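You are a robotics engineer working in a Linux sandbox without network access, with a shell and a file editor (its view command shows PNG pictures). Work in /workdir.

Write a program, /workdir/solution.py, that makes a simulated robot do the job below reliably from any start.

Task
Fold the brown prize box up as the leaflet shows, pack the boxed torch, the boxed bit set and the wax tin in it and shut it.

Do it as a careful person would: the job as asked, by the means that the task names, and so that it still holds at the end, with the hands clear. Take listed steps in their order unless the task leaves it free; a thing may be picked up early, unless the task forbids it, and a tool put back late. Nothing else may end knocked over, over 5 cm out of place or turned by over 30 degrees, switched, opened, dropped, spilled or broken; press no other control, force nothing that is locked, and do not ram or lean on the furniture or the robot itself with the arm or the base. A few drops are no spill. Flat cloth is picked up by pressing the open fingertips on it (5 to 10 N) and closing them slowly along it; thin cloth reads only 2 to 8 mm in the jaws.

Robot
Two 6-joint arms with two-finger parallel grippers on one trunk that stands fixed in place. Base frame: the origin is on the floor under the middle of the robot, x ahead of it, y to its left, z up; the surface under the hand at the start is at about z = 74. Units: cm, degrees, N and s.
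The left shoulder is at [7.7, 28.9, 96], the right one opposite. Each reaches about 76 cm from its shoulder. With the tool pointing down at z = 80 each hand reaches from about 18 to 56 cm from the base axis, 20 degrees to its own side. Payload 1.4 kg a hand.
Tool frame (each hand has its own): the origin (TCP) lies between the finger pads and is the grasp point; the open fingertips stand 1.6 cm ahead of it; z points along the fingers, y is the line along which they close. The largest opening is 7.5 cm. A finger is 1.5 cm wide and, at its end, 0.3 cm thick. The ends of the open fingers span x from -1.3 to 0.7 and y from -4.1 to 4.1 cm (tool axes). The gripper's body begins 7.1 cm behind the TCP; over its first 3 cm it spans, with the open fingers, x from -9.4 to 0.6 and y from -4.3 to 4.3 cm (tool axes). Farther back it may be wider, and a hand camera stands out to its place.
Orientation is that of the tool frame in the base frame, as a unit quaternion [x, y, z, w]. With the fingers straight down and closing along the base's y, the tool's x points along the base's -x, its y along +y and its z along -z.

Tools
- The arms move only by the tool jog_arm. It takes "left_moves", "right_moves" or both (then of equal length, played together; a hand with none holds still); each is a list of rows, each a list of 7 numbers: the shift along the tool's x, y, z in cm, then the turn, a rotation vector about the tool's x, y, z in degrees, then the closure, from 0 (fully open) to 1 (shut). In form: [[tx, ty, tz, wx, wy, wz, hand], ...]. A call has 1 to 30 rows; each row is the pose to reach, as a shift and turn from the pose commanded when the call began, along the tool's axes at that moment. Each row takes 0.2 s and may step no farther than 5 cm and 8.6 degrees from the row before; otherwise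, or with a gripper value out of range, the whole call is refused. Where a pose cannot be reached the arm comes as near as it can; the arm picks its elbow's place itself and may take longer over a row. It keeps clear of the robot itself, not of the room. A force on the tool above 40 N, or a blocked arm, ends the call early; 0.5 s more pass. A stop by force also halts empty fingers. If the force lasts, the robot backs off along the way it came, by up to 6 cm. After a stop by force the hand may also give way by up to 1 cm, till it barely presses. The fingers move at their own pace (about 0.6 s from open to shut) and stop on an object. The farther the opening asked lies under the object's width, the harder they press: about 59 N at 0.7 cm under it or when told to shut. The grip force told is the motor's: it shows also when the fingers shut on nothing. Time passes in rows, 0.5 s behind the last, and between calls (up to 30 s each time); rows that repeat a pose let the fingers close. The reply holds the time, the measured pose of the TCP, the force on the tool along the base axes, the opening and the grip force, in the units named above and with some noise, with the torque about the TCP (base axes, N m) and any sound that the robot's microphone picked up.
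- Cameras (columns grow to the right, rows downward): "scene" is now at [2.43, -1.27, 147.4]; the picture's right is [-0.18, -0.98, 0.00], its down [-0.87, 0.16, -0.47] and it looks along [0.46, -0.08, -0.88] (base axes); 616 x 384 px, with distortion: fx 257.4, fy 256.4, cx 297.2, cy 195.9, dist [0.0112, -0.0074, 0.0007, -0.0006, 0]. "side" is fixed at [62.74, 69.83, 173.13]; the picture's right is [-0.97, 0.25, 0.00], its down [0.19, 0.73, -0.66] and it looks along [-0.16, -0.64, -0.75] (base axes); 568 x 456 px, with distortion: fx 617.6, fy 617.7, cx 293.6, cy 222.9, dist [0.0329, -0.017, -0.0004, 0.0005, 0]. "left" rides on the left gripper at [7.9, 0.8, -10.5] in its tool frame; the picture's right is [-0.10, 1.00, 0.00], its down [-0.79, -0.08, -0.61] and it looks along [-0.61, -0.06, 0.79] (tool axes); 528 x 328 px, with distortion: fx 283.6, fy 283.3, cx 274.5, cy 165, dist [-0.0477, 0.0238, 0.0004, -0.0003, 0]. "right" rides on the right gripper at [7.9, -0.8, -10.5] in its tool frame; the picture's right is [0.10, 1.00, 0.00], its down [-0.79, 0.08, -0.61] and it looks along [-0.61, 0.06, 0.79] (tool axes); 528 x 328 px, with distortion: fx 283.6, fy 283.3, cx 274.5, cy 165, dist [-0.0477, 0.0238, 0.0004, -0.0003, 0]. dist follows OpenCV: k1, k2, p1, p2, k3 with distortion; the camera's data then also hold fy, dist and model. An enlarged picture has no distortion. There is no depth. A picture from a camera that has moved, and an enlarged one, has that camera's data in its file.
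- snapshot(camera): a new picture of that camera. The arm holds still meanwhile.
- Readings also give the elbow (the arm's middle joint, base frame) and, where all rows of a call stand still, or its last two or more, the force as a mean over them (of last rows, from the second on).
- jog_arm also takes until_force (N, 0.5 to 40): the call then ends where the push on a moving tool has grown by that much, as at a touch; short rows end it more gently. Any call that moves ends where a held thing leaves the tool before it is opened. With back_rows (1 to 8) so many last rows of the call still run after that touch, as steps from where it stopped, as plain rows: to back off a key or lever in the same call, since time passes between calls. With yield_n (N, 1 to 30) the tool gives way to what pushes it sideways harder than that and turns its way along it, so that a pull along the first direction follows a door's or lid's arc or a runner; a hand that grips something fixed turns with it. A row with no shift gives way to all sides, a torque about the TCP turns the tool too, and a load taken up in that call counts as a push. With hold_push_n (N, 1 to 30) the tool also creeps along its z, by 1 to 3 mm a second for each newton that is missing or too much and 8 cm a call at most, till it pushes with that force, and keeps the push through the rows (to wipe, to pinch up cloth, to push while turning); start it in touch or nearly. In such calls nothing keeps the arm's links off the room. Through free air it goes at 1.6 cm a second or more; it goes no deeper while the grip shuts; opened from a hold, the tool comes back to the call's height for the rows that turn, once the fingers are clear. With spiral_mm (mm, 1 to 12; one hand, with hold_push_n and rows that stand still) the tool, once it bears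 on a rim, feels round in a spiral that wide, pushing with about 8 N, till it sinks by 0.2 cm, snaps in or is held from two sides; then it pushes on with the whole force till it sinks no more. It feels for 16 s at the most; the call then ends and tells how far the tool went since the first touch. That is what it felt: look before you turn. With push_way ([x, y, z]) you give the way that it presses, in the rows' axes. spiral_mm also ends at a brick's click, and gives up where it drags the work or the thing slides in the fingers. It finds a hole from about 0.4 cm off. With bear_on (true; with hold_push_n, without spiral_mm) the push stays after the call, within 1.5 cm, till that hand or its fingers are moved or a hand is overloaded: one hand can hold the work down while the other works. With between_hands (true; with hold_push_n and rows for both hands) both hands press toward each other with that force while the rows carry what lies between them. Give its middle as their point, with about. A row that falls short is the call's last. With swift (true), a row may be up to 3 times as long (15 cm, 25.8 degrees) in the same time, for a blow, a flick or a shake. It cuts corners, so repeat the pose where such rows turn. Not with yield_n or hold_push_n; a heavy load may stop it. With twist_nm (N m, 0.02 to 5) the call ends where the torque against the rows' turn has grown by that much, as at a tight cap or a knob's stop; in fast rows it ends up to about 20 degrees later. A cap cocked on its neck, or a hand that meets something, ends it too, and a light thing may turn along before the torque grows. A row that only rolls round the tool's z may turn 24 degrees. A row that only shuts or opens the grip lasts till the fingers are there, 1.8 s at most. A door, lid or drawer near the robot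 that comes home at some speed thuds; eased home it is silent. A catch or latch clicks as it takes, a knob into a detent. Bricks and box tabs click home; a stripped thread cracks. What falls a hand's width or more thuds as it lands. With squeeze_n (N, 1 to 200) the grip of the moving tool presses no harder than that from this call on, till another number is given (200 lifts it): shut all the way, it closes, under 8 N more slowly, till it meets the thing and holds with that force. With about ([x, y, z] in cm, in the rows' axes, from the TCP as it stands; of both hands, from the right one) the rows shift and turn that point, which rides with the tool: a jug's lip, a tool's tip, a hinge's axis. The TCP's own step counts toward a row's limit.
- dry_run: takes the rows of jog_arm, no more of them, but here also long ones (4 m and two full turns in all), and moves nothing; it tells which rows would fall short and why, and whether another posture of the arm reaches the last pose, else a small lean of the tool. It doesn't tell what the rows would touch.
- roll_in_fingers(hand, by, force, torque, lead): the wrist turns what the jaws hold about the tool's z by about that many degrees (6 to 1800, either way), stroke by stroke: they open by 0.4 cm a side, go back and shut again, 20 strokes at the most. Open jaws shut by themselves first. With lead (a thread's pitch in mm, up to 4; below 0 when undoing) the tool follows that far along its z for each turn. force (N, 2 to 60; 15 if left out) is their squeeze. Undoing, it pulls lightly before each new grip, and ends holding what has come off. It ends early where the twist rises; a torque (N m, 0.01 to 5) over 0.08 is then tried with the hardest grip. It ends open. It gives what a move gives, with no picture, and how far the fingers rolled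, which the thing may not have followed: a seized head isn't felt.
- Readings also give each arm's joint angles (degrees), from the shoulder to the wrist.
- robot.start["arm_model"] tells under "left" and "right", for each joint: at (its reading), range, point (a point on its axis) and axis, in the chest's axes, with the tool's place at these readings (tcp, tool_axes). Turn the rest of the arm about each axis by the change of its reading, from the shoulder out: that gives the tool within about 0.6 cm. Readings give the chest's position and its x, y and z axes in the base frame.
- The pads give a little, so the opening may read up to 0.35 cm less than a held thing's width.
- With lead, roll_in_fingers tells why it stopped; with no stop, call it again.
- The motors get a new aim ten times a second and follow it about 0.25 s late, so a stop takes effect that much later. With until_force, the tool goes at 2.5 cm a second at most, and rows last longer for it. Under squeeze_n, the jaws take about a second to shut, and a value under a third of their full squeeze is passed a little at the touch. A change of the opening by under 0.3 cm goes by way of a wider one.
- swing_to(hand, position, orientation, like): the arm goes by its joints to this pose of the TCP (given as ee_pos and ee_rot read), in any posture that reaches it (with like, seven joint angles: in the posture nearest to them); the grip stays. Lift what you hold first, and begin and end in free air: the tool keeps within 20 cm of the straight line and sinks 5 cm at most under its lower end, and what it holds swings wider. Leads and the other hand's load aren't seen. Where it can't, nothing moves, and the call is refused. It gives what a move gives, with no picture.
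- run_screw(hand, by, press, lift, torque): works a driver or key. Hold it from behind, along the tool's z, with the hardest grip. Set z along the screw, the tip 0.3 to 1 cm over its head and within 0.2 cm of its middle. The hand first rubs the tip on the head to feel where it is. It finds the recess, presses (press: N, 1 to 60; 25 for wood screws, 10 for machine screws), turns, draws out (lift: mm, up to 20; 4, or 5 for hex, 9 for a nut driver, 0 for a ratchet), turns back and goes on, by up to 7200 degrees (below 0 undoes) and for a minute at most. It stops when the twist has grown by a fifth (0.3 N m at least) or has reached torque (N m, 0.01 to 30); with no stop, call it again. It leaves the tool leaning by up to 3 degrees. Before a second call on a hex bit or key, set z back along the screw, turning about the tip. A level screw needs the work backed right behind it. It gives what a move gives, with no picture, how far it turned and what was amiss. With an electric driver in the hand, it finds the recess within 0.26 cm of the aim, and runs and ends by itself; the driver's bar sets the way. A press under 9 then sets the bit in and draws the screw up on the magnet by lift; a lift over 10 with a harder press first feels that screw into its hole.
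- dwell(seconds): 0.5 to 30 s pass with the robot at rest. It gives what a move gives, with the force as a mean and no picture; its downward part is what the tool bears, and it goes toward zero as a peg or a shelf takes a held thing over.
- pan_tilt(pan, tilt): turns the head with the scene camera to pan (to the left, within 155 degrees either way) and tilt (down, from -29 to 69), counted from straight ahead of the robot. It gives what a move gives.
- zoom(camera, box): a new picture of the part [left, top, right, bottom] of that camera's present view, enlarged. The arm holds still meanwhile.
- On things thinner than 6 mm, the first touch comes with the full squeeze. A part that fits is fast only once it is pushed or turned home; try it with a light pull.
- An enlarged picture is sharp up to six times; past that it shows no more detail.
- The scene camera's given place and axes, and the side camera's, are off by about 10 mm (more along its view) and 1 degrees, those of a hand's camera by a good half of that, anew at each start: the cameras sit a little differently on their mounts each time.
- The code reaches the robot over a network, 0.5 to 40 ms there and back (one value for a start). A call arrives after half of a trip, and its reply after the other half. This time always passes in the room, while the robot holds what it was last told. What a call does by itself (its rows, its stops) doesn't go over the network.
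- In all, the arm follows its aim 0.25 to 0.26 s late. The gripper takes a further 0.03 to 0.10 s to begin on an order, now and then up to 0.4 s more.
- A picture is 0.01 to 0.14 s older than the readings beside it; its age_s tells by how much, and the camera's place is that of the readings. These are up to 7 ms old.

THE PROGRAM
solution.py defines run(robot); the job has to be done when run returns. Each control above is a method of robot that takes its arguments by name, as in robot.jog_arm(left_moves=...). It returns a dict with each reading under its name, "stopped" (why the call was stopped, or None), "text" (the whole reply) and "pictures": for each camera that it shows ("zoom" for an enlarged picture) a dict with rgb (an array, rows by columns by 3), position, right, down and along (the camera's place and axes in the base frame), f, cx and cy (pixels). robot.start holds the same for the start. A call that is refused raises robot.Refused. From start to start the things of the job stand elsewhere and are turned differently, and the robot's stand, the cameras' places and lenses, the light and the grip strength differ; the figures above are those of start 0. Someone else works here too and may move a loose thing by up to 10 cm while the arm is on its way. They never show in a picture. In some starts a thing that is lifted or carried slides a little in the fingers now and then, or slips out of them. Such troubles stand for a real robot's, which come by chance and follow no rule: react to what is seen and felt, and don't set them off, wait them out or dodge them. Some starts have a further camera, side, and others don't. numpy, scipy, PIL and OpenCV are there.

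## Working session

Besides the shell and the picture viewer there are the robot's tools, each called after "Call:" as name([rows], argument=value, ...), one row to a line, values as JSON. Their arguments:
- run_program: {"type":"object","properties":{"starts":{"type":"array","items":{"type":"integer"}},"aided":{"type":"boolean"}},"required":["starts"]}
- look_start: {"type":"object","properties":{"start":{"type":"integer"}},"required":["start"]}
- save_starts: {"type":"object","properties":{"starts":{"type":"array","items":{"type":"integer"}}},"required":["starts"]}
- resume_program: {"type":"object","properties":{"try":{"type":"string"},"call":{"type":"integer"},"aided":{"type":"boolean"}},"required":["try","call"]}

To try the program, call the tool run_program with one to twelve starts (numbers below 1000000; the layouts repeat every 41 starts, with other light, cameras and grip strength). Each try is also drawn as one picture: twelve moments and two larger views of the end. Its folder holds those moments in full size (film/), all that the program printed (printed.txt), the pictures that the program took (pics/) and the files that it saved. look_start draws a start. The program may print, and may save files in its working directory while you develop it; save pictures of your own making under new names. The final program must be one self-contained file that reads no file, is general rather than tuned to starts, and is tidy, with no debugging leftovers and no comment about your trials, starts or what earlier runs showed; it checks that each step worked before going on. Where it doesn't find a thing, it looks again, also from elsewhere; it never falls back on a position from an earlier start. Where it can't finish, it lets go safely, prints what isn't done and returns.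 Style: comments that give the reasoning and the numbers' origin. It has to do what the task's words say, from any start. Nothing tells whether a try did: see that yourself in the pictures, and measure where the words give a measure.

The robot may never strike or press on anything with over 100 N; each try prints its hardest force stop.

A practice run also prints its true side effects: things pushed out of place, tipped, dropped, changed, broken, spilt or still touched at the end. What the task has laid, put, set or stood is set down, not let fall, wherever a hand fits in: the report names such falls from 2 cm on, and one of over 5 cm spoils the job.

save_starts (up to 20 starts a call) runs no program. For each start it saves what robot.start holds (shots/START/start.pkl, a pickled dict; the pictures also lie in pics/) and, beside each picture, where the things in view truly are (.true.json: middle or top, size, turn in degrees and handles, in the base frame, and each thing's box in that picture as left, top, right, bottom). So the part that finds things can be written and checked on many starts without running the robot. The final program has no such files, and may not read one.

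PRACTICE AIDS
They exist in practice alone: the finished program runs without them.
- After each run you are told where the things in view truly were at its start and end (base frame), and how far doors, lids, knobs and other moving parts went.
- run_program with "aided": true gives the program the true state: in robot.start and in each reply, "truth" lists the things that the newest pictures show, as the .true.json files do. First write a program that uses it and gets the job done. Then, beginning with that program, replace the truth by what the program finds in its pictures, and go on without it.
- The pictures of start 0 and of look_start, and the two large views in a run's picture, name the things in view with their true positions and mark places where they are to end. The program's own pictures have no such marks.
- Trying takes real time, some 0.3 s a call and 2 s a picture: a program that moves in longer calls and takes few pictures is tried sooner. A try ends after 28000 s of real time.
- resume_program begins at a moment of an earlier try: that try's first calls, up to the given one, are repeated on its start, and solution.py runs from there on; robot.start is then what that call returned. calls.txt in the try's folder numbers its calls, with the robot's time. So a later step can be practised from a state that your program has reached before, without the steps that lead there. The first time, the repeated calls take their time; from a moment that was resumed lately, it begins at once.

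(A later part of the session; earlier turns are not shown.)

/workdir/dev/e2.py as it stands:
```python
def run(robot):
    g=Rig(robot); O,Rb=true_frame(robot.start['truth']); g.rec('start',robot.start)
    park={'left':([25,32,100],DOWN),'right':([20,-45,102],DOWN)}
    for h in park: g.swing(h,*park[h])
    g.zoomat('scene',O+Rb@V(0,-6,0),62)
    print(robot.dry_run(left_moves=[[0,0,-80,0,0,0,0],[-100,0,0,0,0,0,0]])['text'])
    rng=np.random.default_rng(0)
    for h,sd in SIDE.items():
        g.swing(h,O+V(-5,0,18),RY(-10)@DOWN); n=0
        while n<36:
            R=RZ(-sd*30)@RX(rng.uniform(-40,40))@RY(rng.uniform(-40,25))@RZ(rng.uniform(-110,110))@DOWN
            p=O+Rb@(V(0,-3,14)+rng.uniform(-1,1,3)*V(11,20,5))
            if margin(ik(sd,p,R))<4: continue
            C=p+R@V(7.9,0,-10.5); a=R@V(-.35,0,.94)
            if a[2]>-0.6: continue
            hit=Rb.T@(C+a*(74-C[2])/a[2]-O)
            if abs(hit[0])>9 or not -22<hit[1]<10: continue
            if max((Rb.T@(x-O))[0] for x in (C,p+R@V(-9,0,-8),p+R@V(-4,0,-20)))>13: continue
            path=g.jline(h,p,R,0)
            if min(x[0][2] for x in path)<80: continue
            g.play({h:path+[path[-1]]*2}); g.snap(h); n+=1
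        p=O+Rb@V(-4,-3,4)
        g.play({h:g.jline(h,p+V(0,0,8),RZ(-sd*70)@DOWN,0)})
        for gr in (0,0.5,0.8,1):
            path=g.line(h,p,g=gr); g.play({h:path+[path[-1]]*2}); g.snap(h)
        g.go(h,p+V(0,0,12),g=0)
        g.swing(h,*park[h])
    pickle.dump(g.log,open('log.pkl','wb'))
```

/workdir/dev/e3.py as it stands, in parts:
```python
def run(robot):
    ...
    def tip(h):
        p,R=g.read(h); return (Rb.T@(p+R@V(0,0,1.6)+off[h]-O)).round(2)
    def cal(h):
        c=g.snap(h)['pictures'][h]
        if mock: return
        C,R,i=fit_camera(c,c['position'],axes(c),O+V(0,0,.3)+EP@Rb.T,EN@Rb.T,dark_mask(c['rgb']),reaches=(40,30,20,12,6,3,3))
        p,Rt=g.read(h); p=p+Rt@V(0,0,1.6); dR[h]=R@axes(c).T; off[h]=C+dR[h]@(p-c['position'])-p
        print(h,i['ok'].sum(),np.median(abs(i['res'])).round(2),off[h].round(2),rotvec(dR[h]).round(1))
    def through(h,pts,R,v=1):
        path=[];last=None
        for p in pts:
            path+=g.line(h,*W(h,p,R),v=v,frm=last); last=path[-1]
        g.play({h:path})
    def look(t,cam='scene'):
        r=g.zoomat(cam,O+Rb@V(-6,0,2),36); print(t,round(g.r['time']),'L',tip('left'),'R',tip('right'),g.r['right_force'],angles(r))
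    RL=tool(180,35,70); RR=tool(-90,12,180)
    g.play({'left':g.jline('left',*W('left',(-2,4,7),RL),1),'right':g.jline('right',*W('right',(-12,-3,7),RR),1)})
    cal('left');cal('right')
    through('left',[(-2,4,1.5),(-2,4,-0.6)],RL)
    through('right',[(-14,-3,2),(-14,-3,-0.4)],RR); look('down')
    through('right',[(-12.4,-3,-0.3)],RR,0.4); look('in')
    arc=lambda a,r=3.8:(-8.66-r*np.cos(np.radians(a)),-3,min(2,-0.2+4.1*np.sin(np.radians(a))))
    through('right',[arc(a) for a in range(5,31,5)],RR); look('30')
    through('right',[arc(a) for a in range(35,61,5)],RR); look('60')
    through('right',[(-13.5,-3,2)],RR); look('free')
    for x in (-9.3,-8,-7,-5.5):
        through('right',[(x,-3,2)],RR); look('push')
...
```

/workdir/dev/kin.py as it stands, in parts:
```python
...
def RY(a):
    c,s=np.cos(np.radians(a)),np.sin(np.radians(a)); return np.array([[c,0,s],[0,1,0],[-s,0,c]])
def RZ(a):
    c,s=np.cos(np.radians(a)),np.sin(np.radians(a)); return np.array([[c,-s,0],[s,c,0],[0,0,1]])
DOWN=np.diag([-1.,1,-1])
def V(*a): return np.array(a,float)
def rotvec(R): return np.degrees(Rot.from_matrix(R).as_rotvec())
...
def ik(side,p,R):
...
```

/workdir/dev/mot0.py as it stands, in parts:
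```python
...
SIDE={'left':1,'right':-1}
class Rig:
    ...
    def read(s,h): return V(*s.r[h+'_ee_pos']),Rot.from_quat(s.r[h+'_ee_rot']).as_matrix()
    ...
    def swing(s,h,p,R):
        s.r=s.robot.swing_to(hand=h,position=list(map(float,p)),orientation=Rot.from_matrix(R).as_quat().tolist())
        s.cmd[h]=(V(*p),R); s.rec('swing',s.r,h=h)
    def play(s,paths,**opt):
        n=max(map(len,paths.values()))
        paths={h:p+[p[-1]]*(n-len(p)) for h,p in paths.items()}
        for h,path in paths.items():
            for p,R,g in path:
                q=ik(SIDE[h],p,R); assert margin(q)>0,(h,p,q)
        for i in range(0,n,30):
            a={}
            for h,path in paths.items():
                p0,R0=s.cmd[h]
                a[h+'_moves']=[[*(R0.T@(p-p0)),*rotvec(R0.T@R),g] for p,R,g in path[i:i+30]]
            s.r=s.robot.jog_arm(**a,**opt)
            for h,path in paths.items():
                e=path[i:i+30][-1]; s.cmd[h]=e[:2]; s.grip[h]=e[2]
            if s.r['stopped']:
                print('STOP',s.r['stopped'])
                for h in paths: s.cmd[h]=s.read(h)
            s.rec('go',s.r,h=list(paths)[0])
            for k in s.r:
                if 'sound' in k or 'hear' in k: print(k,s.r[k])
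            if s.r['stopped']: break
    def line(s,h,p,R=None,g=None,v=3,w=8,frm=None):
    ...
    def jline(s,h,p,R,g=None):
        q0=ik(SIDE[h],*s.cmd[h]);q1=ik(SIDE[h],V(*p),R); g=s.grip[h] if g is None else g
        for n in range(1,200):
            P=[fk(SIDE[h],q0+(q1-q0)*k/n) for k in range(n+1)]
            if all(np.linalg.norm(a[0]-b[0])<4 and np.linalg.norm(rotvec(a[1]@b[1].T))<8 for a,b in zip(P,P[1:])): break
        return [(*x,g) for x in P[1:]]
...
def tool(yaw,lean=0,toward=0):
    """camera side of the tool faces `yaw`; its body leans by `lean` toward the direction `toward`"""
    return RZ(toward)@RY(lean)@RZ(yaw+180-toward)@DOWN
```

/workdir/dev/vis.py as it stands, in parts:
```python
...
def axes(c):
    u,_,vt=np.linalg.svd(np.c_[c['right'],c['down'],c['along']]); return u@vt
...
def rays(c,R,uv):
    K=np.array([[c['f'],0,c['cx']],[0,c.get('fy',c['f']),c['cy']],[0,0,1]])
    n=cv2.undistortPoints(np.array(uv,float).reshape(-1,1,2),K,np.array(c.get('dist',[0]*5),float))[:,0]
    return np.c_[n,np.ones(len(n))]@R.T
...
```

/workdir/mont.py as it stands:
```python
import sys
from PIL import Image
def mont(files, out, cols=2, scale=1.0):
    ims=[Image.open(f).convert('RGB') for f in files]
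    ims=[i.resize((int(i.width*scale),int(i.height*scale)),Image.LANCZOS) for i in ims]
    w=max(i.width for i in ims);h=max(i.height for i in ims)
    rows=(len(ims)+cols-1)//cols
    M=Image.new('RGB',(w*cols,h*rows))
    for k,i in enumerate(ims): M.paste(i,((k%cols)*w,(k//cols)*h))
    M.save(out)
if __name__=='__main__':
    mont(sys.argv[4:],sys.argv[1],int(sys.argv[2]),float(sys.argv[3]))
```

Call:
run_program(starts=[2], aided=true)

```text
start 2: the program ran to its end; ended at 72 s after 36 calls; force stops 0; side effects: prize is still touched; picture: runs/006_start2/film.png
truly, at the start (base frame, cm): brown prize box middle [36.6, -7.3, 74.1], turned -177.0 degrees; boxed torch middle [52.9, 19.3, 75.3], turned 51.0 degrees; brown prize box inside top [36.6, -7.4, 74.3], turned -177.0 degrees; boxed bit set middle [33.6, 14.9, 75.0], turned 17.0 degrees; wax tin middle [23.4, 13.2, 75.0], turned -109.0 degrees; brown prize box right side middle [25.9, -7.8, 74.1], turned to 0.0 degrees (shut 90.0, open 0.0); brown prize box right front ear middle [25.4, 2.0, 74.1], turned to -0.0 degrees (shut 90.0, open 0.0); brown prize box front wall middle [36.1, 2.5, 74.1], turned to -0.0 degrees (shut 90.0, open 0.0); brown prize box wall top middle [36.0, 4.8, 74.1], turned to 0.0 degrees (shut 90.0, open 0.0); brown prize box right back ear middle [26.5, -17.5, 74.1], turned to 0.0 degrees (shut 90.0, open 0.0); steel ball middle [32.3, 32.0, 75.9], turned -90.0 degrees; brown prize box inner wall middle [35.9, 7.2, 74.1], turned to 0.0 degrees (shut 90.0, open 0.0); teal cell middle [36.5, 33.8, 75.7], turned -90.0 degrees; brown prize box back wall middle [37.2, -17.0, 74.1], turned to -0.0 degrees (shut 90.0, open 0.0); steel ball middle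 [32.3, 36.0, 75.9], turned -90.0 degrees; steel ball middle [32.3, 40.0, 75.9], turned -90.0 degrees
truly, at the end (base frame, cm): brown prize box middle [36.6, -7.3, 74.1], turned -177.0 degrees; boxed torch middle [52.9, 19.3, 75.3], turned 51.0 degrees; brown prize box inside top [36.6, -7.4, 74.3], turned -177.0 degrees; boxed bit set middle [33.6, 14.9, 75.0], turned 17.0 degrees; wax tin middle [23.4, 13.2, 75.0], turned -109.0 degrees; brown prize box front wall middle [36.1, 2.5, 74.1], turned to 0.0 degrees (shut 90.0, open 0.0); brown prize box right side middle [25.9, -7.8, 74.1], turned to 0.0 degrees (shut 90.0, open 0.0); brown prize box wall top middle [36.0, 4.8, 74.1], turned to 0.0 degrees (shut 90.0, open 0.0); brown prize box right back ear middle [26.5, -17.5, 74.1], turned to 0.0 degrees (shut 90.0, open 0.0); brown prize box inner wall middle [35.9, 7.2, 74.1], turned to -0.0 degrees (shut 90.0, open 0.0); brown prize box right front ear middle [25.4, 2.0, 74.1], turned to 0.0 degrees (shut 90.0, open 0.0); brown prize box left front ear middle [46.8, 3.2, 74.1], turned to 0.0 degrees (shut 90.0, open 0.0); brown prize box left side middle [47.3, -6.7, 74.1], turned to 0.0 degrees (shut 90.0, open 0.0); brown prize box back wall middle [37.2, -17.0, 74.1], turned to 0.0 degrees (shut 90.0, open 0.0); brown prize box right lid wing middle [27.9, -27.0, 74.1], turned to 0.0 degrees (shut 90.0, open 0.0); brown prize box left back ear middle [47.8, -16.3, 74.1], turned to 0.0 degrees (shut 90.0, open 0.0)
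truly, parts that move: brown prize box right side turns from 90 (shut) to 0 (open) degrees: 0 at the start, 0 to 0 on the way, 0 at the end; brown prize box right front ear turns from 90 (shut) to 0 (open) degrees: -0 at the start, -0 to -0 on the way, 0 at the end; brown prize box front wall turns from 90 (shut) to 0 (open) degrees: -0 at the start, -0 to -0 on the way, 0 at the end; brown prize box wall top turns from 90 (shut) to 0 (open) degrees: 0 at the start, 0 to 0 on the way, 0 at the end; brown prize box right back ear turns from 90 (shut) to 0 (open) degrees: 0 at the start, 0 to 0 on the way, 0 at the end; brown prize box inner wall turns from 90 (shut) to 0 (open) degrees: 0 at the start, 0 to 0 on the way, -0 at the end; brown prize box back wall turns from 90 (shut) to 0 (open) degrees: -0 at the start, -0 to -0 on the way, 0 at the end; brown prize box left front ear turns from 90 (shut) to 0 (open) degrees: -0 at the start, -0 to -0 on the way, 0 at the end
left 142 0.18 [ 0.6   0.37 -0.83] [0.2 1.5 2.2]
right 96 0.18 [-0.09 -0.14  0.29] [-0.2 -1.8 -0.3]
down 7 L [-1.61  3.89 -0.04] R [-13.57  -2.94   2.96] [1.0, -0.5, 2.0]  box [36.6, -7.3, 74.1] -177.0 0
in 8 L [-1.62  3.89 -0.05] R [-12.34  -3.19   2.89] [-3.4, -3.7, 1.1]  box [36.6, -7.3, 74.1] -177.0 0
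30 10 L [-1.64  3.89 -0.06] R [-12.13  -3.35   4.29] [-1.1, 0.2, -3.4]  box [36.6, -7.3, 74.1] -177.0 0
60 12 L [-1.65  3.89 -0.07] R [-10.46  -3.07   4.98] [-3.3, -1.6, -1.1]  box [36.6, -7.3, 74.1] -177.0 0
free 13 L [-1.66  3.91 -0.05] R [-13.    -2.99   4.81] [2.5, 3.0, -2.4]  box [36.6, -7.3, 74.1] -177.0 0
push 15 L [-1.67  3.91 -0.06] R [-9.12 -3.08  5.07] [-4.1, -3.3, 0.1]  box [36.6, -7.3, 74.1] -177.0 0
free 16 L [-1.69  3.91 -0.07] R [-13.23  -3.05   4.8 ] [2.9, 4.9, -0.3]  box [36.6, -7.3, 74.1] -177.0 0
push 18 L [-1.7   3.91 -0.08] R [-7.79 -3.01  5.28] [-4.1, -3.2, 0.8]  box [36.6, -7.3, 74.1] -177.0 0
free 20 L [-1.71  3.91 -0.09] R [-13.27  -3.19   4.83] [3.7, 4.0, -2.2]  box [36.6, -7.3, 74.1] -177.0 0
push 22 L [-1.74  3.91 -0.15] R [-6.9  -3.04  5.12] [-5.7, -3.2, -0.7]  box [36.6, -7.3, 74.1] -177.0 0
free 24 L [-1.75  3.92 -0.16] R [-13.28  -3.1    4.75] [3.4, 4.1, -1.8]  box [36.6, -7.3, 74.1] -177.0 0
push 26 L [-1.77  3.93 -0.17] R [-5.46 -3.02  4.93] [-4.8, -4.0, 1.0]  box [36.6, -7.3, 74.1] -177.0 0
free 28 L [-1.78  3.93 -0.18] R [-13.4   -3.15   4.88] [3.5, 3.1, -1.4]  box [36.6, -7.3, 74.1] -177.0 0
wait 31 L [-1.78  3.95 -0.18] R [-13.42  -3.16   4.88] [2.4, 3.9, -1.9]  box [36.6, -7.3, 74.1] -177.0 0
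wait 42 L [-1.82  3.96 -0.23] R [-13.45  -3.19   4.87] [2.2, 2.9, -1.0]  box [36.6, -7.3, 74.1] -177.0 0
wait 72 L [-1.91  3.96 -0.32] R [-13.51  -3.18   4.88] [1.8, 2.1, -0.9]  box [36.6, -7.3, 74.1] -177.0 0
```

```bash
cd /workdir; d=$(ls -d runs/* | tail -1); python3 mont.py tmp/a.png 4 0.7 $(ls $d/pics/*zoom.png | head -12)
```

```text
(no output)
```

View /workdir/tmp/a.png

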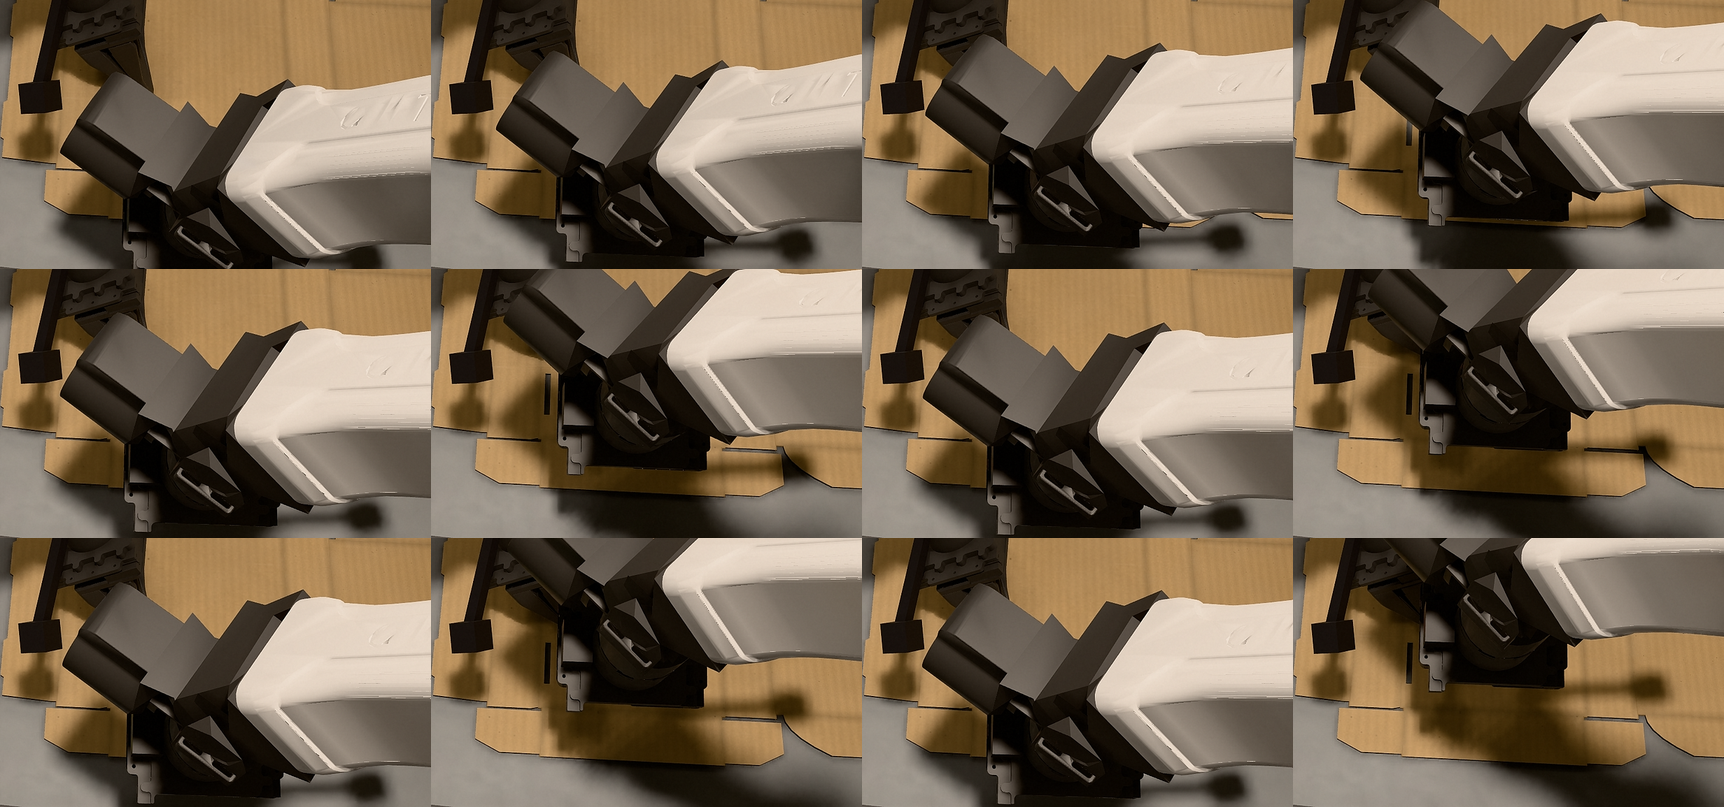

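```bash
cd /workdir && cat runs/006_start2/calls.txt | head -8; python3 - <<'EOF'
s=open('dev/mot0.py').read()
s=s.replace("""            for k in s.r:
                if 'sound' in k or 'hear' in k: print(k,s.r[k])
""","""            for l in s.r['text'].split('\\n'):
                if not l.startswith(('time','left_','right_','chest','head pan','left joints allow','right joints allow')): print('  >>',l)
""")
open('dev/mot0.py','w').write(s)
s=open('dev/e3.py').read()
s=s.replace("cam='scene'","cam='side'").replace("RL=tool(180,35,70)","RL=tool(180,35,90)").replace("cal('left');cal('right')","print(tip('left'),tip('right'));cal('left');cal('right')")
open('dev/e3.py','w').write(s)
EOF
cat dev/kin.py dev/vis.py dev/mot0.py dev/e3.py > solution.py; python3 dev/mock0.py 2 | tail -1; python3 - <<'EOF'
exec(open('/workdir/dev/kin.py').read());exec(open('/workdir/dev/mot0.py').read())
R=RZ(3)@tool(-90,12,180);print(ik(-1,V(22.6,-11,75.2),R),ik(-1,V(24.6,-11,82.6),R))
EOF
```

```text
1 3.0 s jog_arm
2 3.0 s snapshot
3 3.0 s snapshot
4 5.2 s jog_arm
5 6.9 s jog_arm
6 7.0 s zoom
7 8.5 s jog_arm
8 8.5 s zoom
mock ok 27.9 36
[ 60.90623673  23.27635971 138.65748763  11.62288766 -10.14492302
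 -32.66628668] [ 57.27484064  10.81858719 131.49509679  30.61144061  -9.71737965
 -36.32731174]
```

Call:
run_program(starts=[2], aided=true)

```text
start 2: the program ran to its end; ended at 72 s after 36 calls; force stops 0; side effects: prize is still touched; picture: runs/007_start2/film.png
truly, at the start (base frame, cm): brown prize box middle [36.6, -7.3, 74.1], turned -177.0 degrees; boxed torch middle [52.9, 19.3, 75.3], turned 51.0 degrees; brown prize box inside top [36.6, -7.4, 74.3], turned -177.0 degrees; boxed bit set middle [33.6, 14.9, 75.0], turned 17.0 degrees; wax tin middle [23.4, 13.2, 75.0], turned -109.0 degrees; brown prize box right side middle [25.9, -7.8, 74.1], turned to 0.0 degrees (shut 90.0, open 0.0); brown prize box right front ear middle [25.4, 2.0, 74.1], turned to -0.0 degrees (shut 90.0, open 0.0); brown prize box front wall middle [36.1, 2.5, 74.1], turned to -0.0 degrees (shut 90.0, open 0.0); brown prize box wall top middle [36.0, 4.8, 74.1], turned to 0.0 degrees (shut 90.0, open 0.0); brown prize box right back ear middle [26.5, -17.5, 74.1], turned to 0.0 degrees (shut 90.0, open 0.0); steel ball middle [32.3, 32.0, 75.9], turned -90.0 degrees; brown prize box inner wall middle [35.9, 7.2, 74.1], turned to 0.0 degrees (shut 90.0, open 0.0); teal cell middle [36.5, 33.8, 75.7], turned -90.0 degrees; brown prize box back wall middle [37.2, -17.0, 74.1], turned to -0.0 degrees (shut 90.0, open 0.0); steel ball middle [32.3, 36.0, 75.9], turned -90.0 degrees; steel ball middle [32.3, 40.0, 75.9], turned -90.0 degrees
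truly, at the end (base frame, cm): brown prize box middle [36.6, -7.3, 74.1], turned -177.0 degrees; boxed torch middle [52.9, 19.3, 75.3], turned 51.0 degrees; brown prize box inside top [36.6, -7.4, 74.3], turned -177.0 degrees; boxed bit set middle [33.6, 14.9, 75.0], turned 17.0 degrees; wax tin middle [23.4, 13.2, 75.0], turned -109.0 degrees; brown prize box front wall middle [36.1, 2.5, 74.1], turned to 0.0 degrees (shut 90.0, open 0.0); brown prize box right side middle [25.9, -7.8, 74.1], turned to 0.0 degrees (shut 90.0, open 0.0); brown prize box wall top middle [36.0, 4.8, 74.1], turned to 0.0 degrees (shut 90.0, open 0.0); brown prize box right back ear middle [26.5, -17.5, 74.1], turned to 0.0 degrees (shut 90.0, open 0.0); brown prize box right front ear middle [25.4, 2.0, 74.1], turned to 0.0 degrees (shut 90.0, open 0.0); brown prize box inner wall middle [35.9, 7.2, 74.1], turned to 0.0 degrees (shut 90.0, open 0.0); brown prize box left front ear middle [46.8, 3.2, 74.1], turned to 0.0 degrees (shut 90.0, open 0.0); brown prize box left side middle [47.3, -6.7, 74.1], turned to 0.0 degrees (shut 90.0, open 0.0); brown prize box back wall middle [37.2, -17.0, 74.1], turned to 0.0 degrees (shut 90.0, open 0.0); brown prize box right lid wing middle [27.9, -27.0, 74.1], turned to 0.0 degrees (shut 90.0, open 0.0); brown prize box left back ear middle [47.8, -16.3, 74.1], turned to 0.0 degrees (shut 90.0, open 0.0)
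truly, parts that move: brown prize box right side turns from 90 (shut) to 0 (open) degrees: 0 at the start, 0 to 0 on the way, 0 at the end; brown prize box right front ear turns from 90 (shut) to 0 (open) degrees: -0 at the start, -0 to -0 on the way, 0 at the end; brown prize box front wall turns from 90 (shut) to 0 (open) degrees: -0 at the start, -0 to -0 on the way, 0 at the end; brown prize box wall top turns from 90 (shut) to 0 (open) degrees: 0 at the start, 0 to 0 on the way, 0 at the end; brown prize box right back ear turns from 90 (shut) to 0 (open) degrees: 0 at the start, 0 to 0 on the way, 0 at the end; brown prize box inner wall turns from 90 (shut) to 0 (open) degrees: 0 at the start, 0 to 0 on the way, 0 at the end; brown prize box back wall turns from 90 (shut) to 0 (open) degrees: -0 at the start, -0 to -0 on the way, 0 at the end; brown prize box left front ear turns from 90 (shut) to 0 (open) degrees: -0 at the start, -0 to -0 on the way, 0 at the end
[-2.02  4.07  7.5 ] [-12.18  -3.12   6.83]
left 133 0.2 [ 0.68  0.41 -0.73] [-0.1  1.6  2. ]
right 91 0.19 [-0.09 -0.17  0.3 ] [-0.2 -1.8 -0.3]
  >> right hand out of reach, approached as far as the arm can: row 6 (row 6: the arm would meet the robot's body; short by 0.6 cm and 0.0 degrees)
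down 7 L [-1.65  3.87 -0.08] R [-13.59  -2.91   2.95] [-0.1, -1.0, 3.5]  box [36.6, -7.3, 74.1] -177.0 0
in 8 L [-1.66  3.87 -0.09] R [-12.29  -3.19   2.87] [-3.1, -3.2, 0.9]  box [36.6, -7.3, 74.1] -177.0 0
30 10 L [-1.68  3.87 -0.1 ] R [-12.07  -3.33   4.25] [-0.6, 0.7, -4.2]  box [36.6, -7.3, 74.1] -177.0 0
60 12 L [-1.7  3.9 -0.1] R [-10.51  -3.1    5.  ] [-3.3, -1.6, -1.0]  box [36.6, -7.3, 74.1] -177.0 0
free 13 L [-1.71  3.9  -0.11] R [-13.1   -3.09   4.74] [2.7, 3.4, -1.2]  box [36.6, -7.3, 74.1] -177.0 0
push 15 L [-1.72  3.9  -0.12] R [-9.08 -3.04  5.09] [-4.4, -3.6, 0.1]  box [36.6, -7.3, 74.1] -177.0 0
free 16 L [-1.72  3.92 -0.13] R [-13.21  -3.09   4.72] [3.6, 2.8, -0.8]  box [36.6, -7.3, 74.1] -177.0 0
push 18 L [-1.72  3.92 -0.13] R [-7.76 -3.06  5.24] [-4.4, -3.3, 1.4]  box [36.6, -7.3, 74.1] -177.0 0
free 20 L [-1.73  3.92 -0.14] R [-13.24  -3.13   4.81] [2.4, 3.3, -2.3]  box [36.6, -7.3, 74.1] -177.0 0
push 22 L [-1.74  3.92 -0.15] R [-6.88 -2.98  5.09] [-4.7, -4.3, 1.2]  box [36.6, -7.3, 74.1] -177.0 0
free 24 L [-1.76  3.93 -0.18] R [-13.28  -3.09   4.78] [4.0, 4.6, -1.9]  box [36.6, -7.3, 74.1] -177.0 0
push 26 L [-1.77  3.93 -0.19] R [-5.4  -3.03  4.93] [-5.7, -3.3, 0.7]  box [36.6, -7.3, 74.1] -177.0 0
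free 28 L [-1.78  3.94 -0.2 ] R [-13.39  -3.18   4.88] [3.0, 3.8, -0.1]  box [36.6, -7.3, 74.1] -177.0 0
wait 31 L [-1.79  3.94 -0.21] R [-13.41  -3.19   4.87] [2.4, 3.7, -0.1]  box [36.6, -7.3, 74.1] -177.0 0
wait 42 L [-1.81  3.93 -0.24] R [-13.44  -3.2    4.87] [2.7, 1.3, -0.7]  box [36.6, -7.3, 74.1] -177.0 0
wait 72 L [-1.92  3.95 -0.33] R [-13.5   -3.24   4.85] [1.7, 1.8, -0.9]  box [36.6, -7.3, 74.1] -177.0 0
```

```bash
cd /workdir && python3 - <<'EOF'
exec(open('/workdir/dev/kin.py').read());exec(open('/workdir/dev/vis.py').read());import pickle
c=pickle.load(open('shots/0/start.pkl','rb'))['pictures']['scene']
d=rays(c,axes(c),[(78,303),(470,233),(508,345)]);print(c['position']+d*((89.3-c['position'][2])/d[:,2:]))
s=open('dev/e3.py').read()
s=s.replace("RL=tool(180,35,90)","RL=tool(180,35,110)").replace("    through('left',[(-2,4,1.5)","""    def reach(h,p,R,q):
        p0,R0=g.cmd[h]; rows=[[*(R0.T@(V(*p)+(V(*q)-V(*p))*k/29-p0)),*rotvec(R0.T@R),1] for k in range(30)]
        t=robot.dry_run(**{h+'_moves':rows})['text']
        if 'row ' in t and 'short' in t:
            k=int(t.split('row ')[1].replace(',',' ').split()[0])-1; x=V(*p)+(V(*q)-V(*p))*k/29
            print('limit',x.round(1),'wrist',(x-R@V(4.4,0,16.63)).round(1),t[t.find('('):][:70])
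        else: print(t)
    for R in (tool(-90),tool(-90,30,180),tool(180),tool(-45)):
        reach('right',(36,-22,77),R,(16,-22,77))
    print('left at',g.cmd['left'][0].round(1))
    p=g.cmd['left'][0]
    for R in (tool(180),tool(180,30,-90),tool(-90,10,-90)):
        reach('right',p+V(0,-14,0),R,p+V(0,0.5,0))
    through('left',[(-2,4,1.5)""")
open('dev/e3.py','w').write(s)
EOF
cat dev/kin.py dev/vis.py dev/mot0.py dev/e3.py > solution.py; python3 dev/mock0.py 16 | tail -1
```

```text
[[ 16.10739754  42.6250792   89.3       ]
 [ 15.80391611 -45.3018043   89.3       ]
 [ -6.87843732 -41.34045166  89.3       ]]
mock ok 27.9 43
```

Call:
run_program(starts=[16], aided=true)

```text
start 16: the program ran to its end; ended at 74 s after 43 calls; force stops 1, the hardest at 40 N; side effects: prize is still touched; picture: runs/008_start16/film.png
truly, at the start (base frame, cm): brown prize box middle [40.1, -11.9, 74.1], turned -177.0 degrees; boxed torch middle [54.6, 19.0, 75.3], turned -179.0 degrees; brown prize box inside top [40.1, -12.1, 74.3], turned -177.0 degrees; boxed bit set middle [30.2, 15.0, 75.0], turned -155.0 degrees; wax tin middle [40.4, 21.6, 75.0], turned 174.0 degrees; brown prize box right side middle [29.4, -12.4, 74.1], turned to 0.0 degrees (shut 90.0, open 0.0); brown prize box right front ear middle [29.0, -2.5, 74.1], turned to -0.0 degrees (shut 90.0, open 0.0); brown prize box right back ear middle [29.8, -22.0, 74.1], turned to 0.0 degrees (shut 90.0, open 0.0); brown prize box front wall middle [39.7, -2.2, 74.1], turned to -0.0 degrees (shut 90.0, open 0.0); steel ball middle [37.3, 32.0, 75.9], turned -90.0 degrees; brown prize box wall top middle [39.5, 0.2, 74.1], turned to 0.0 degrees (shut 90.0, open 0.0); brown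 prize box inner wall middle [39.4, 2.5, 74.1], turned to 0.0 degrees (shut 90.0, open 0.0); steel ball middle [37.3, 36.0, 75.9], turned -90.0 degrees; brown prize box back wall middle [40.5, -21.6, 74.1], turned to -0.0 degrees (shut 90.0, open 0.0); teal cell middle [41.5, 33.8, 75.7], turned -90.0 degrees; thumb nut middle [30.2, 39.5, 74.6], turned -90.0 degrees
truly, at the end (base frame, cm): brown prize box middle [40.4, -12.1, 74.1], turned -177.0 degrees; boxed torch middle [54.6, 19.0, 75.3], turned -179.0 degrees; brown prize box inside top [40.5, -12.3, 74.3], turned -177.0 degrees; boxed bit set middle [30.2, 15.0, 75.0], turned -155.0 degrees; wax tin middle [40.4, 21.6, 75.0], turned 174.0 degrees; brown prize box front wall middle [39.9, -2.4, 74.2], turned to 0.1 degrees (shut 90.0, open 0.0); brown prize box right side middle [29.7, -12.7, 74.2], turned to 0.2 degrees (shut 90.0, open 0.0); brown prize box wall top middle [39.8, 0.0, 74.2], turned to 0.0 degrees (shut 90.0, open 0.0); brown prize box right back ear middle [30.3, -22.3, 74.2], turned to 0.0 degrees (shut 90.0, open 0.0); brown prize box inner wall middle [39.7, 2.3, 74.2], turned to 0.0 degrees (shut 90.0, open 0.0); brown prize box right front ear middle [29.2, -2.8, 74.2], turned to -0.0 degrees (shut 90.0, open 0.0); brown prize box left front ear middle [50.6, -1.7, 74.2], turned to 0.0 degrees (shut 90.0, open 0.0); brown prize box left side middle [51.1, -11.6, 74.1], turned to 0.0 degrees (shut 90.0, open 0.0); brown prize box back wall middle [40.9, -21.9, 74.2], turned to 0.0 degrees (shut 90.0, open 0.0); brown prize box right lid wing middle [31.7, -31.8, 74.2], turned to -0.0 degrees (shut 90.0, open 0.0); brown prize box left back ear middle [51.6, -21.2, 74.2], turned to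 0.0 degrees (shut 90.0, open 0.0)
truly, parts that move: brown prize box right side turns from 90 (shut) to 0 (open) degrees: 0 at the start, 0 to 0.2 on the way, 0.2 at the end; brown prize box right front ear turns from 90 (shut) to 0 (open) degrees: -0 at the start, -0 to -0 on the way, -0 at the end; brown prize box right back ear turns from 90 (shut) to 0 (open) degrees: 0 at the start, 0 to 0 on the way, 0 at the end; brown prize box front wall turns from 90 (shut) to 0 (open) degrees: -0 at the start, -0 to 0.1 on the way, 0.1 at the end; brown prize box wall top turns from 90 (shut) to 0 (open) degrees: 0 at the start, 0 to 0 on the way, 0 at the end; brown prize box inner wall turns from 90 (shut) to 0 (open) degrees: 0 at the start, 0 to 0 on the way, 0 at the end; brown prize box back wall turns from 90 (shut) to 0 (open) degrees: -0 at the start, -0 to -0 on the way, 0 at the end; brown prize box left front ear turns from 90 (shut) to 0 (open) degrees: -0 at the start, -0 to -0 on the way, 0 at the end
d its limit at 40 N (the readings are from after the stop); the commanded pose is now the measured one
  >> stops so far: 1, the hardest at 40 N
  >> stopped in row 10 (right hand): the force on the tool passed its limit at 40 N (the readings are from after the stop); the commanded pose is now the measured one
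down 8 L [-1.29  3.85  0.96] R [-13.06  -2.89   0.85] [0.4, 0.0, -0.4]  box [40.4, -12.1, 74.1] -177.0 0
  >> stops so far: 1, the hardest at 40 N
in 9 L [-1.29  3.85  0.95] R [-13.14  -2.94   0.59] [-8.4, -1.5, 16.2]  box [40.4, -12.1, 74.1] -177.0 0
  >> stops so far: 1, the hardest at 40 N
30 11 L [-1.29  3.85  0.95] R [-12.79  -3.45   1.16] [-0.8, 0.0, -3.3]  box [40.4, -12.1, 74.1] -177.0 0
  >> stops so far: 1, the hardest at 40 N
60 13 L [-1.3   3.85  0.94] R [-11.    -3.13   1.89] [-2.6, -2.3, 1.3]  box [40.4, -12.1, 74.1] -177.0 0
  >> stops so far: 1, the hardest at 40 N
free 14 L [-1.3   3.85  0.94] R [-13.97  -3.21   1.62] [2.9, 2.5, -2.4]  box [40.4, -12.1, 74.1] -177.0 0
  >> stops so far: 1, the hardest at 40 N
push 16 L [-1.3   3.85  0.94] R [-9.77 -3.16  2.01] [-3.8, -2.3, 1.7]  box [40.4, -12.1, 74.1] -177.0 0
  >> stops so far: 1, the hardest at 40 N
free 17 L [-1.3   3.84  0.94] R [-14.07  -3.35   1.6 ] [3.7, 2.2, -3.0]  box [40.4, -12.1, 74.1] -177.0 0
  >> stops so far: 1, the hardest at 40 N
push 19 L [-1.31  3.84  0.94] R [-8.36 -3.15  1.87] [-3.2, -2.1, 2.1]  box [40.4, -12.1, 74.1] -177.0 0
  >> stops so far: 1, the hardest at 40 N
free 21 L [-1.31  3.84  0.94] R [-14.06  -3.34   1.56] [3.1, 1.5, -3.0]  box [40.4, -12.1, 74.1] -177.0 0
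  >> stops so far: 1, the hardest at 40 N
push 23 L [-1.31  3.84  0.94] R [-7.44 -3.07  1.92] [-4.4, -3.1, 1.8]  box [40.4, -12.1, 74.1] -177.0 0
  >> stops so far: 1, the hardest at 40 N
free 25 L [-1.31  3.83  0.94] R [-14.11  -3.3    1.57] [3.9, 2.2, -2.8]  box [40.4, -12.1, 74.1] -177.0 0
  >> stops so far: 1, the hardest at 40 N
push 27 L [-1.31  3.83  0.94] R [-5.89 -3.16  1.88] [-4.5, -2.5, 2.2]  box [40.4, -12.1, 74.1] -177.0 0
  >> stops so far: 1, the hardest at 40 N
free 29 L [-1.32  3.83  0.94] R [-14.09  -3.28   1.58] [3.0, 1.0, -2.4]  box [40.4, -12.1, 74.1] -177.0 0
wait 33 L [-1.32  3.83  0.94] R [-14.12  -3.29   1.58] [3.1, 1.5, -1.6]  box [40.4, -12.1, 74.1] -177.0 0
wait 44 L [-1.32  3.82  0.94] R [-14.15  -3.3    1.58] [2.2, 1.6, -2.3]  box [40.4, -12.1, 74.1] -177.0 0
wait 74 L [-1.32  3.82  0.94] R [-14.18  -3.31   1.61] [2.0, 1.2, -0.7]  box [40.4, -12.1, 74.1] -177.0 0
```

```bash
cd /workdir && d=$(ls -d runs/* | tail -1); head -12 $d/printed.txt | cut -c1-200;  python3 mont.py tmp/a.png 3 1 $(ls $d/pics/*.png | grep -v 000_ | head -6)
```

```text
[-1.3   4.15  7.66] [-12.26  -3.13   6.8 ]
left 147 0.2 [ 0.04  1.67 -0.94] [3.  6.8 4. ]
right 86 0.16 [ 0.77 -1.3   0.87] [-3.4 -1.5  2. ]
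limit [ 20.1 -22.   77. ] wrist [ 20.1 -17.6  93.6] (row 24: the arm would meet the robot's body; short by 0.6 cm and 0.0 
limit [ 24.3 -22.   77. ] wrist [ 16.  -17.6  91.4] (row 18: the arm would meet the robot's body; short by 0.4 cm and 0.0 
limit [ 18.8 -22.   77. ] wrist [ 23.2 -22.   93.6] (row 26: the arm would meet the robot's body; short by 0.4 cm and 0.0 
limit [ 25. -22.  77.] wrist [ 21.9 -18.9  93.6] (row 17: the arm would meet the robot's body; short by 0.7 cm and 0.0 
left at [37.5 -7.2 82.3]
limit [37.5 -9.2 82.3] wrist [41.9 -9.2 98.9] (row 25: the arm would meet the other arm; short by 0.7 cm and 0.0 deg
every row is in reach
limit [ 37.5 -13.2  82.3] wrist [ 37.5 -11.7  99.5] (row 17: the arm would meet the other arm; short by 0.6 cm and 0.0 deg
STOP stopped in row 10 (right hand): the force on the tool passed its limit at 40 N (the readings are from after the stop); the commanded pose is now the measured one
```

View /workdir/tmp/a.png

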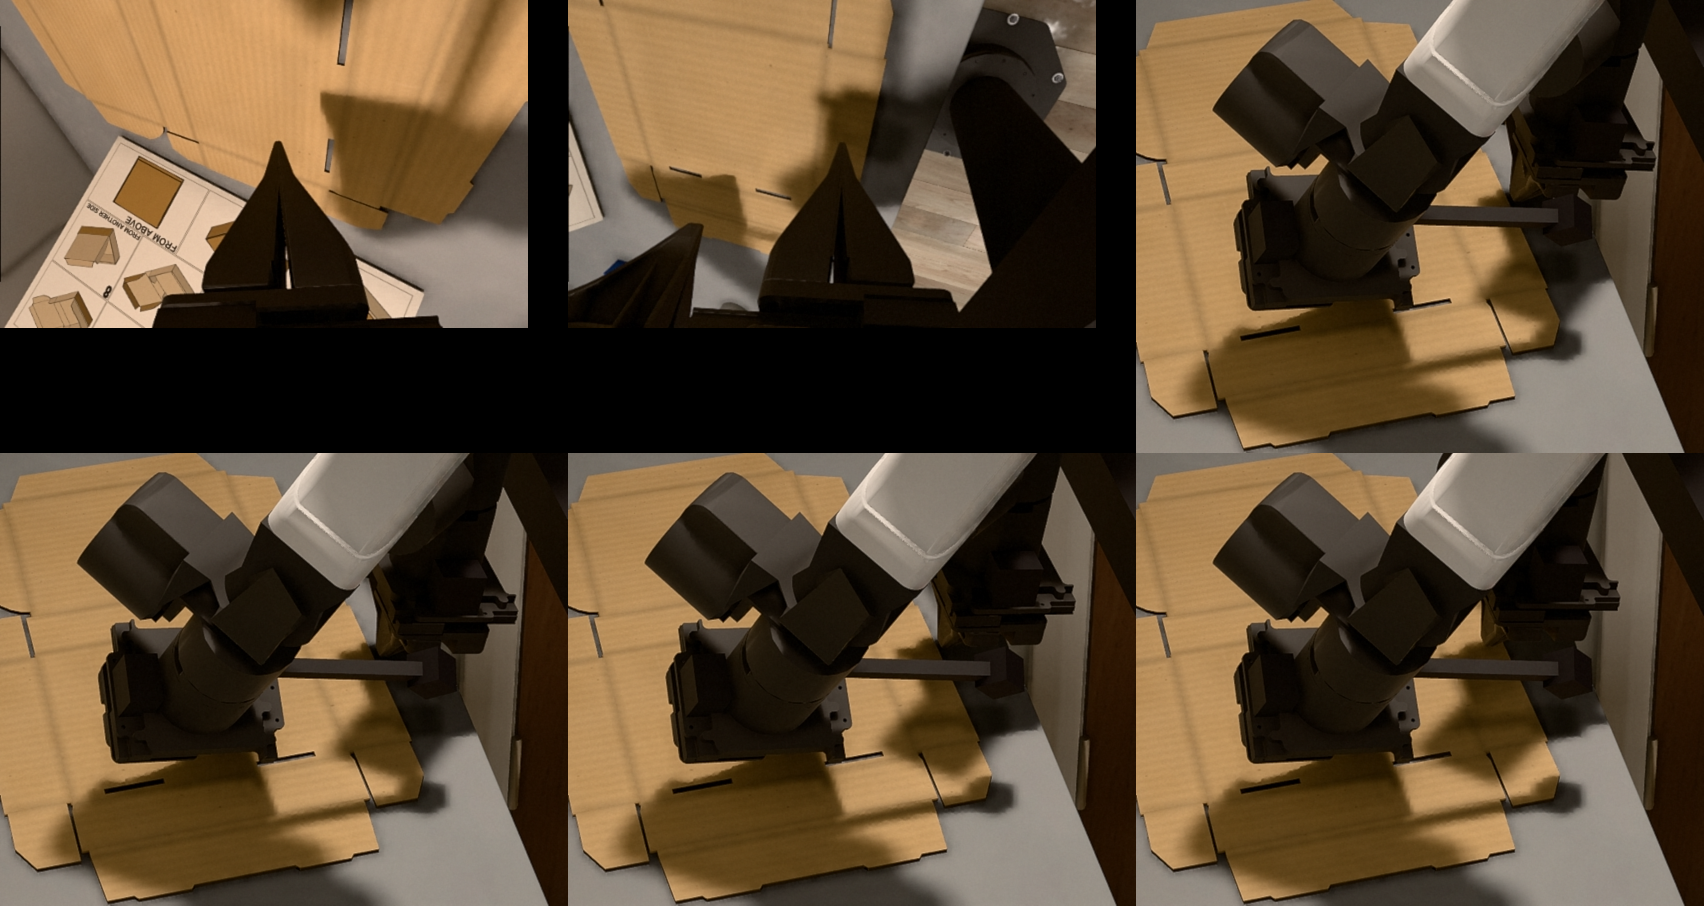

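```bash
cd /workdir && python3 - <<'EOF'
s=open('dev/mot0.py').read()
s=s.replace("'right joints allow'))","'right joints allow','stops so far','stopped in'))")
s=s.replace("for h in paths: s.cmd[h]=s.read(h)","for h in SIDE: s.cmd[h]=s.read(h)")
open('dev/mot0.py','w').write(s)
s=open('dev/e2.py').read()
s=s.replace("g.swing(h,O+V(-5,0,18),RY(-10)@DOWN); n=0","g.play({h:g.jline(h,O+V(-5,0,16),tool(180-sd*30,25,180-sd*40))}); n=0")
s=s.replace("    print(robot.dry_run(left_moves=[[0,0,-80,0,0,0,0],[-100,0,0,0,0,0,0]])['text'])\n","")
s=s.replace("RZ(-sd*70)@DOWN","tool(180-sd*70,20,180-sd*50)")
s=s.replace("if min(x[0][2] for x in path)<80: continue","if min((x[0]+x[1]@V(*e))[2] for x in path for e in ((0,4,2),(0,-4,2),(9,0,-9)))<78: continue")
open('dev/e2.py','w').write(s)
EOF
cat dev/kin.py dev/mot0.py dev/e2.py > solution.py; for s in 16 2 7; do python3 dev/mock0.py $s | tail -1; done
```

```text
mock ok 258.99999999999994 171
mock ok 253.99999999999997 171
mock ok 253.6 171
```

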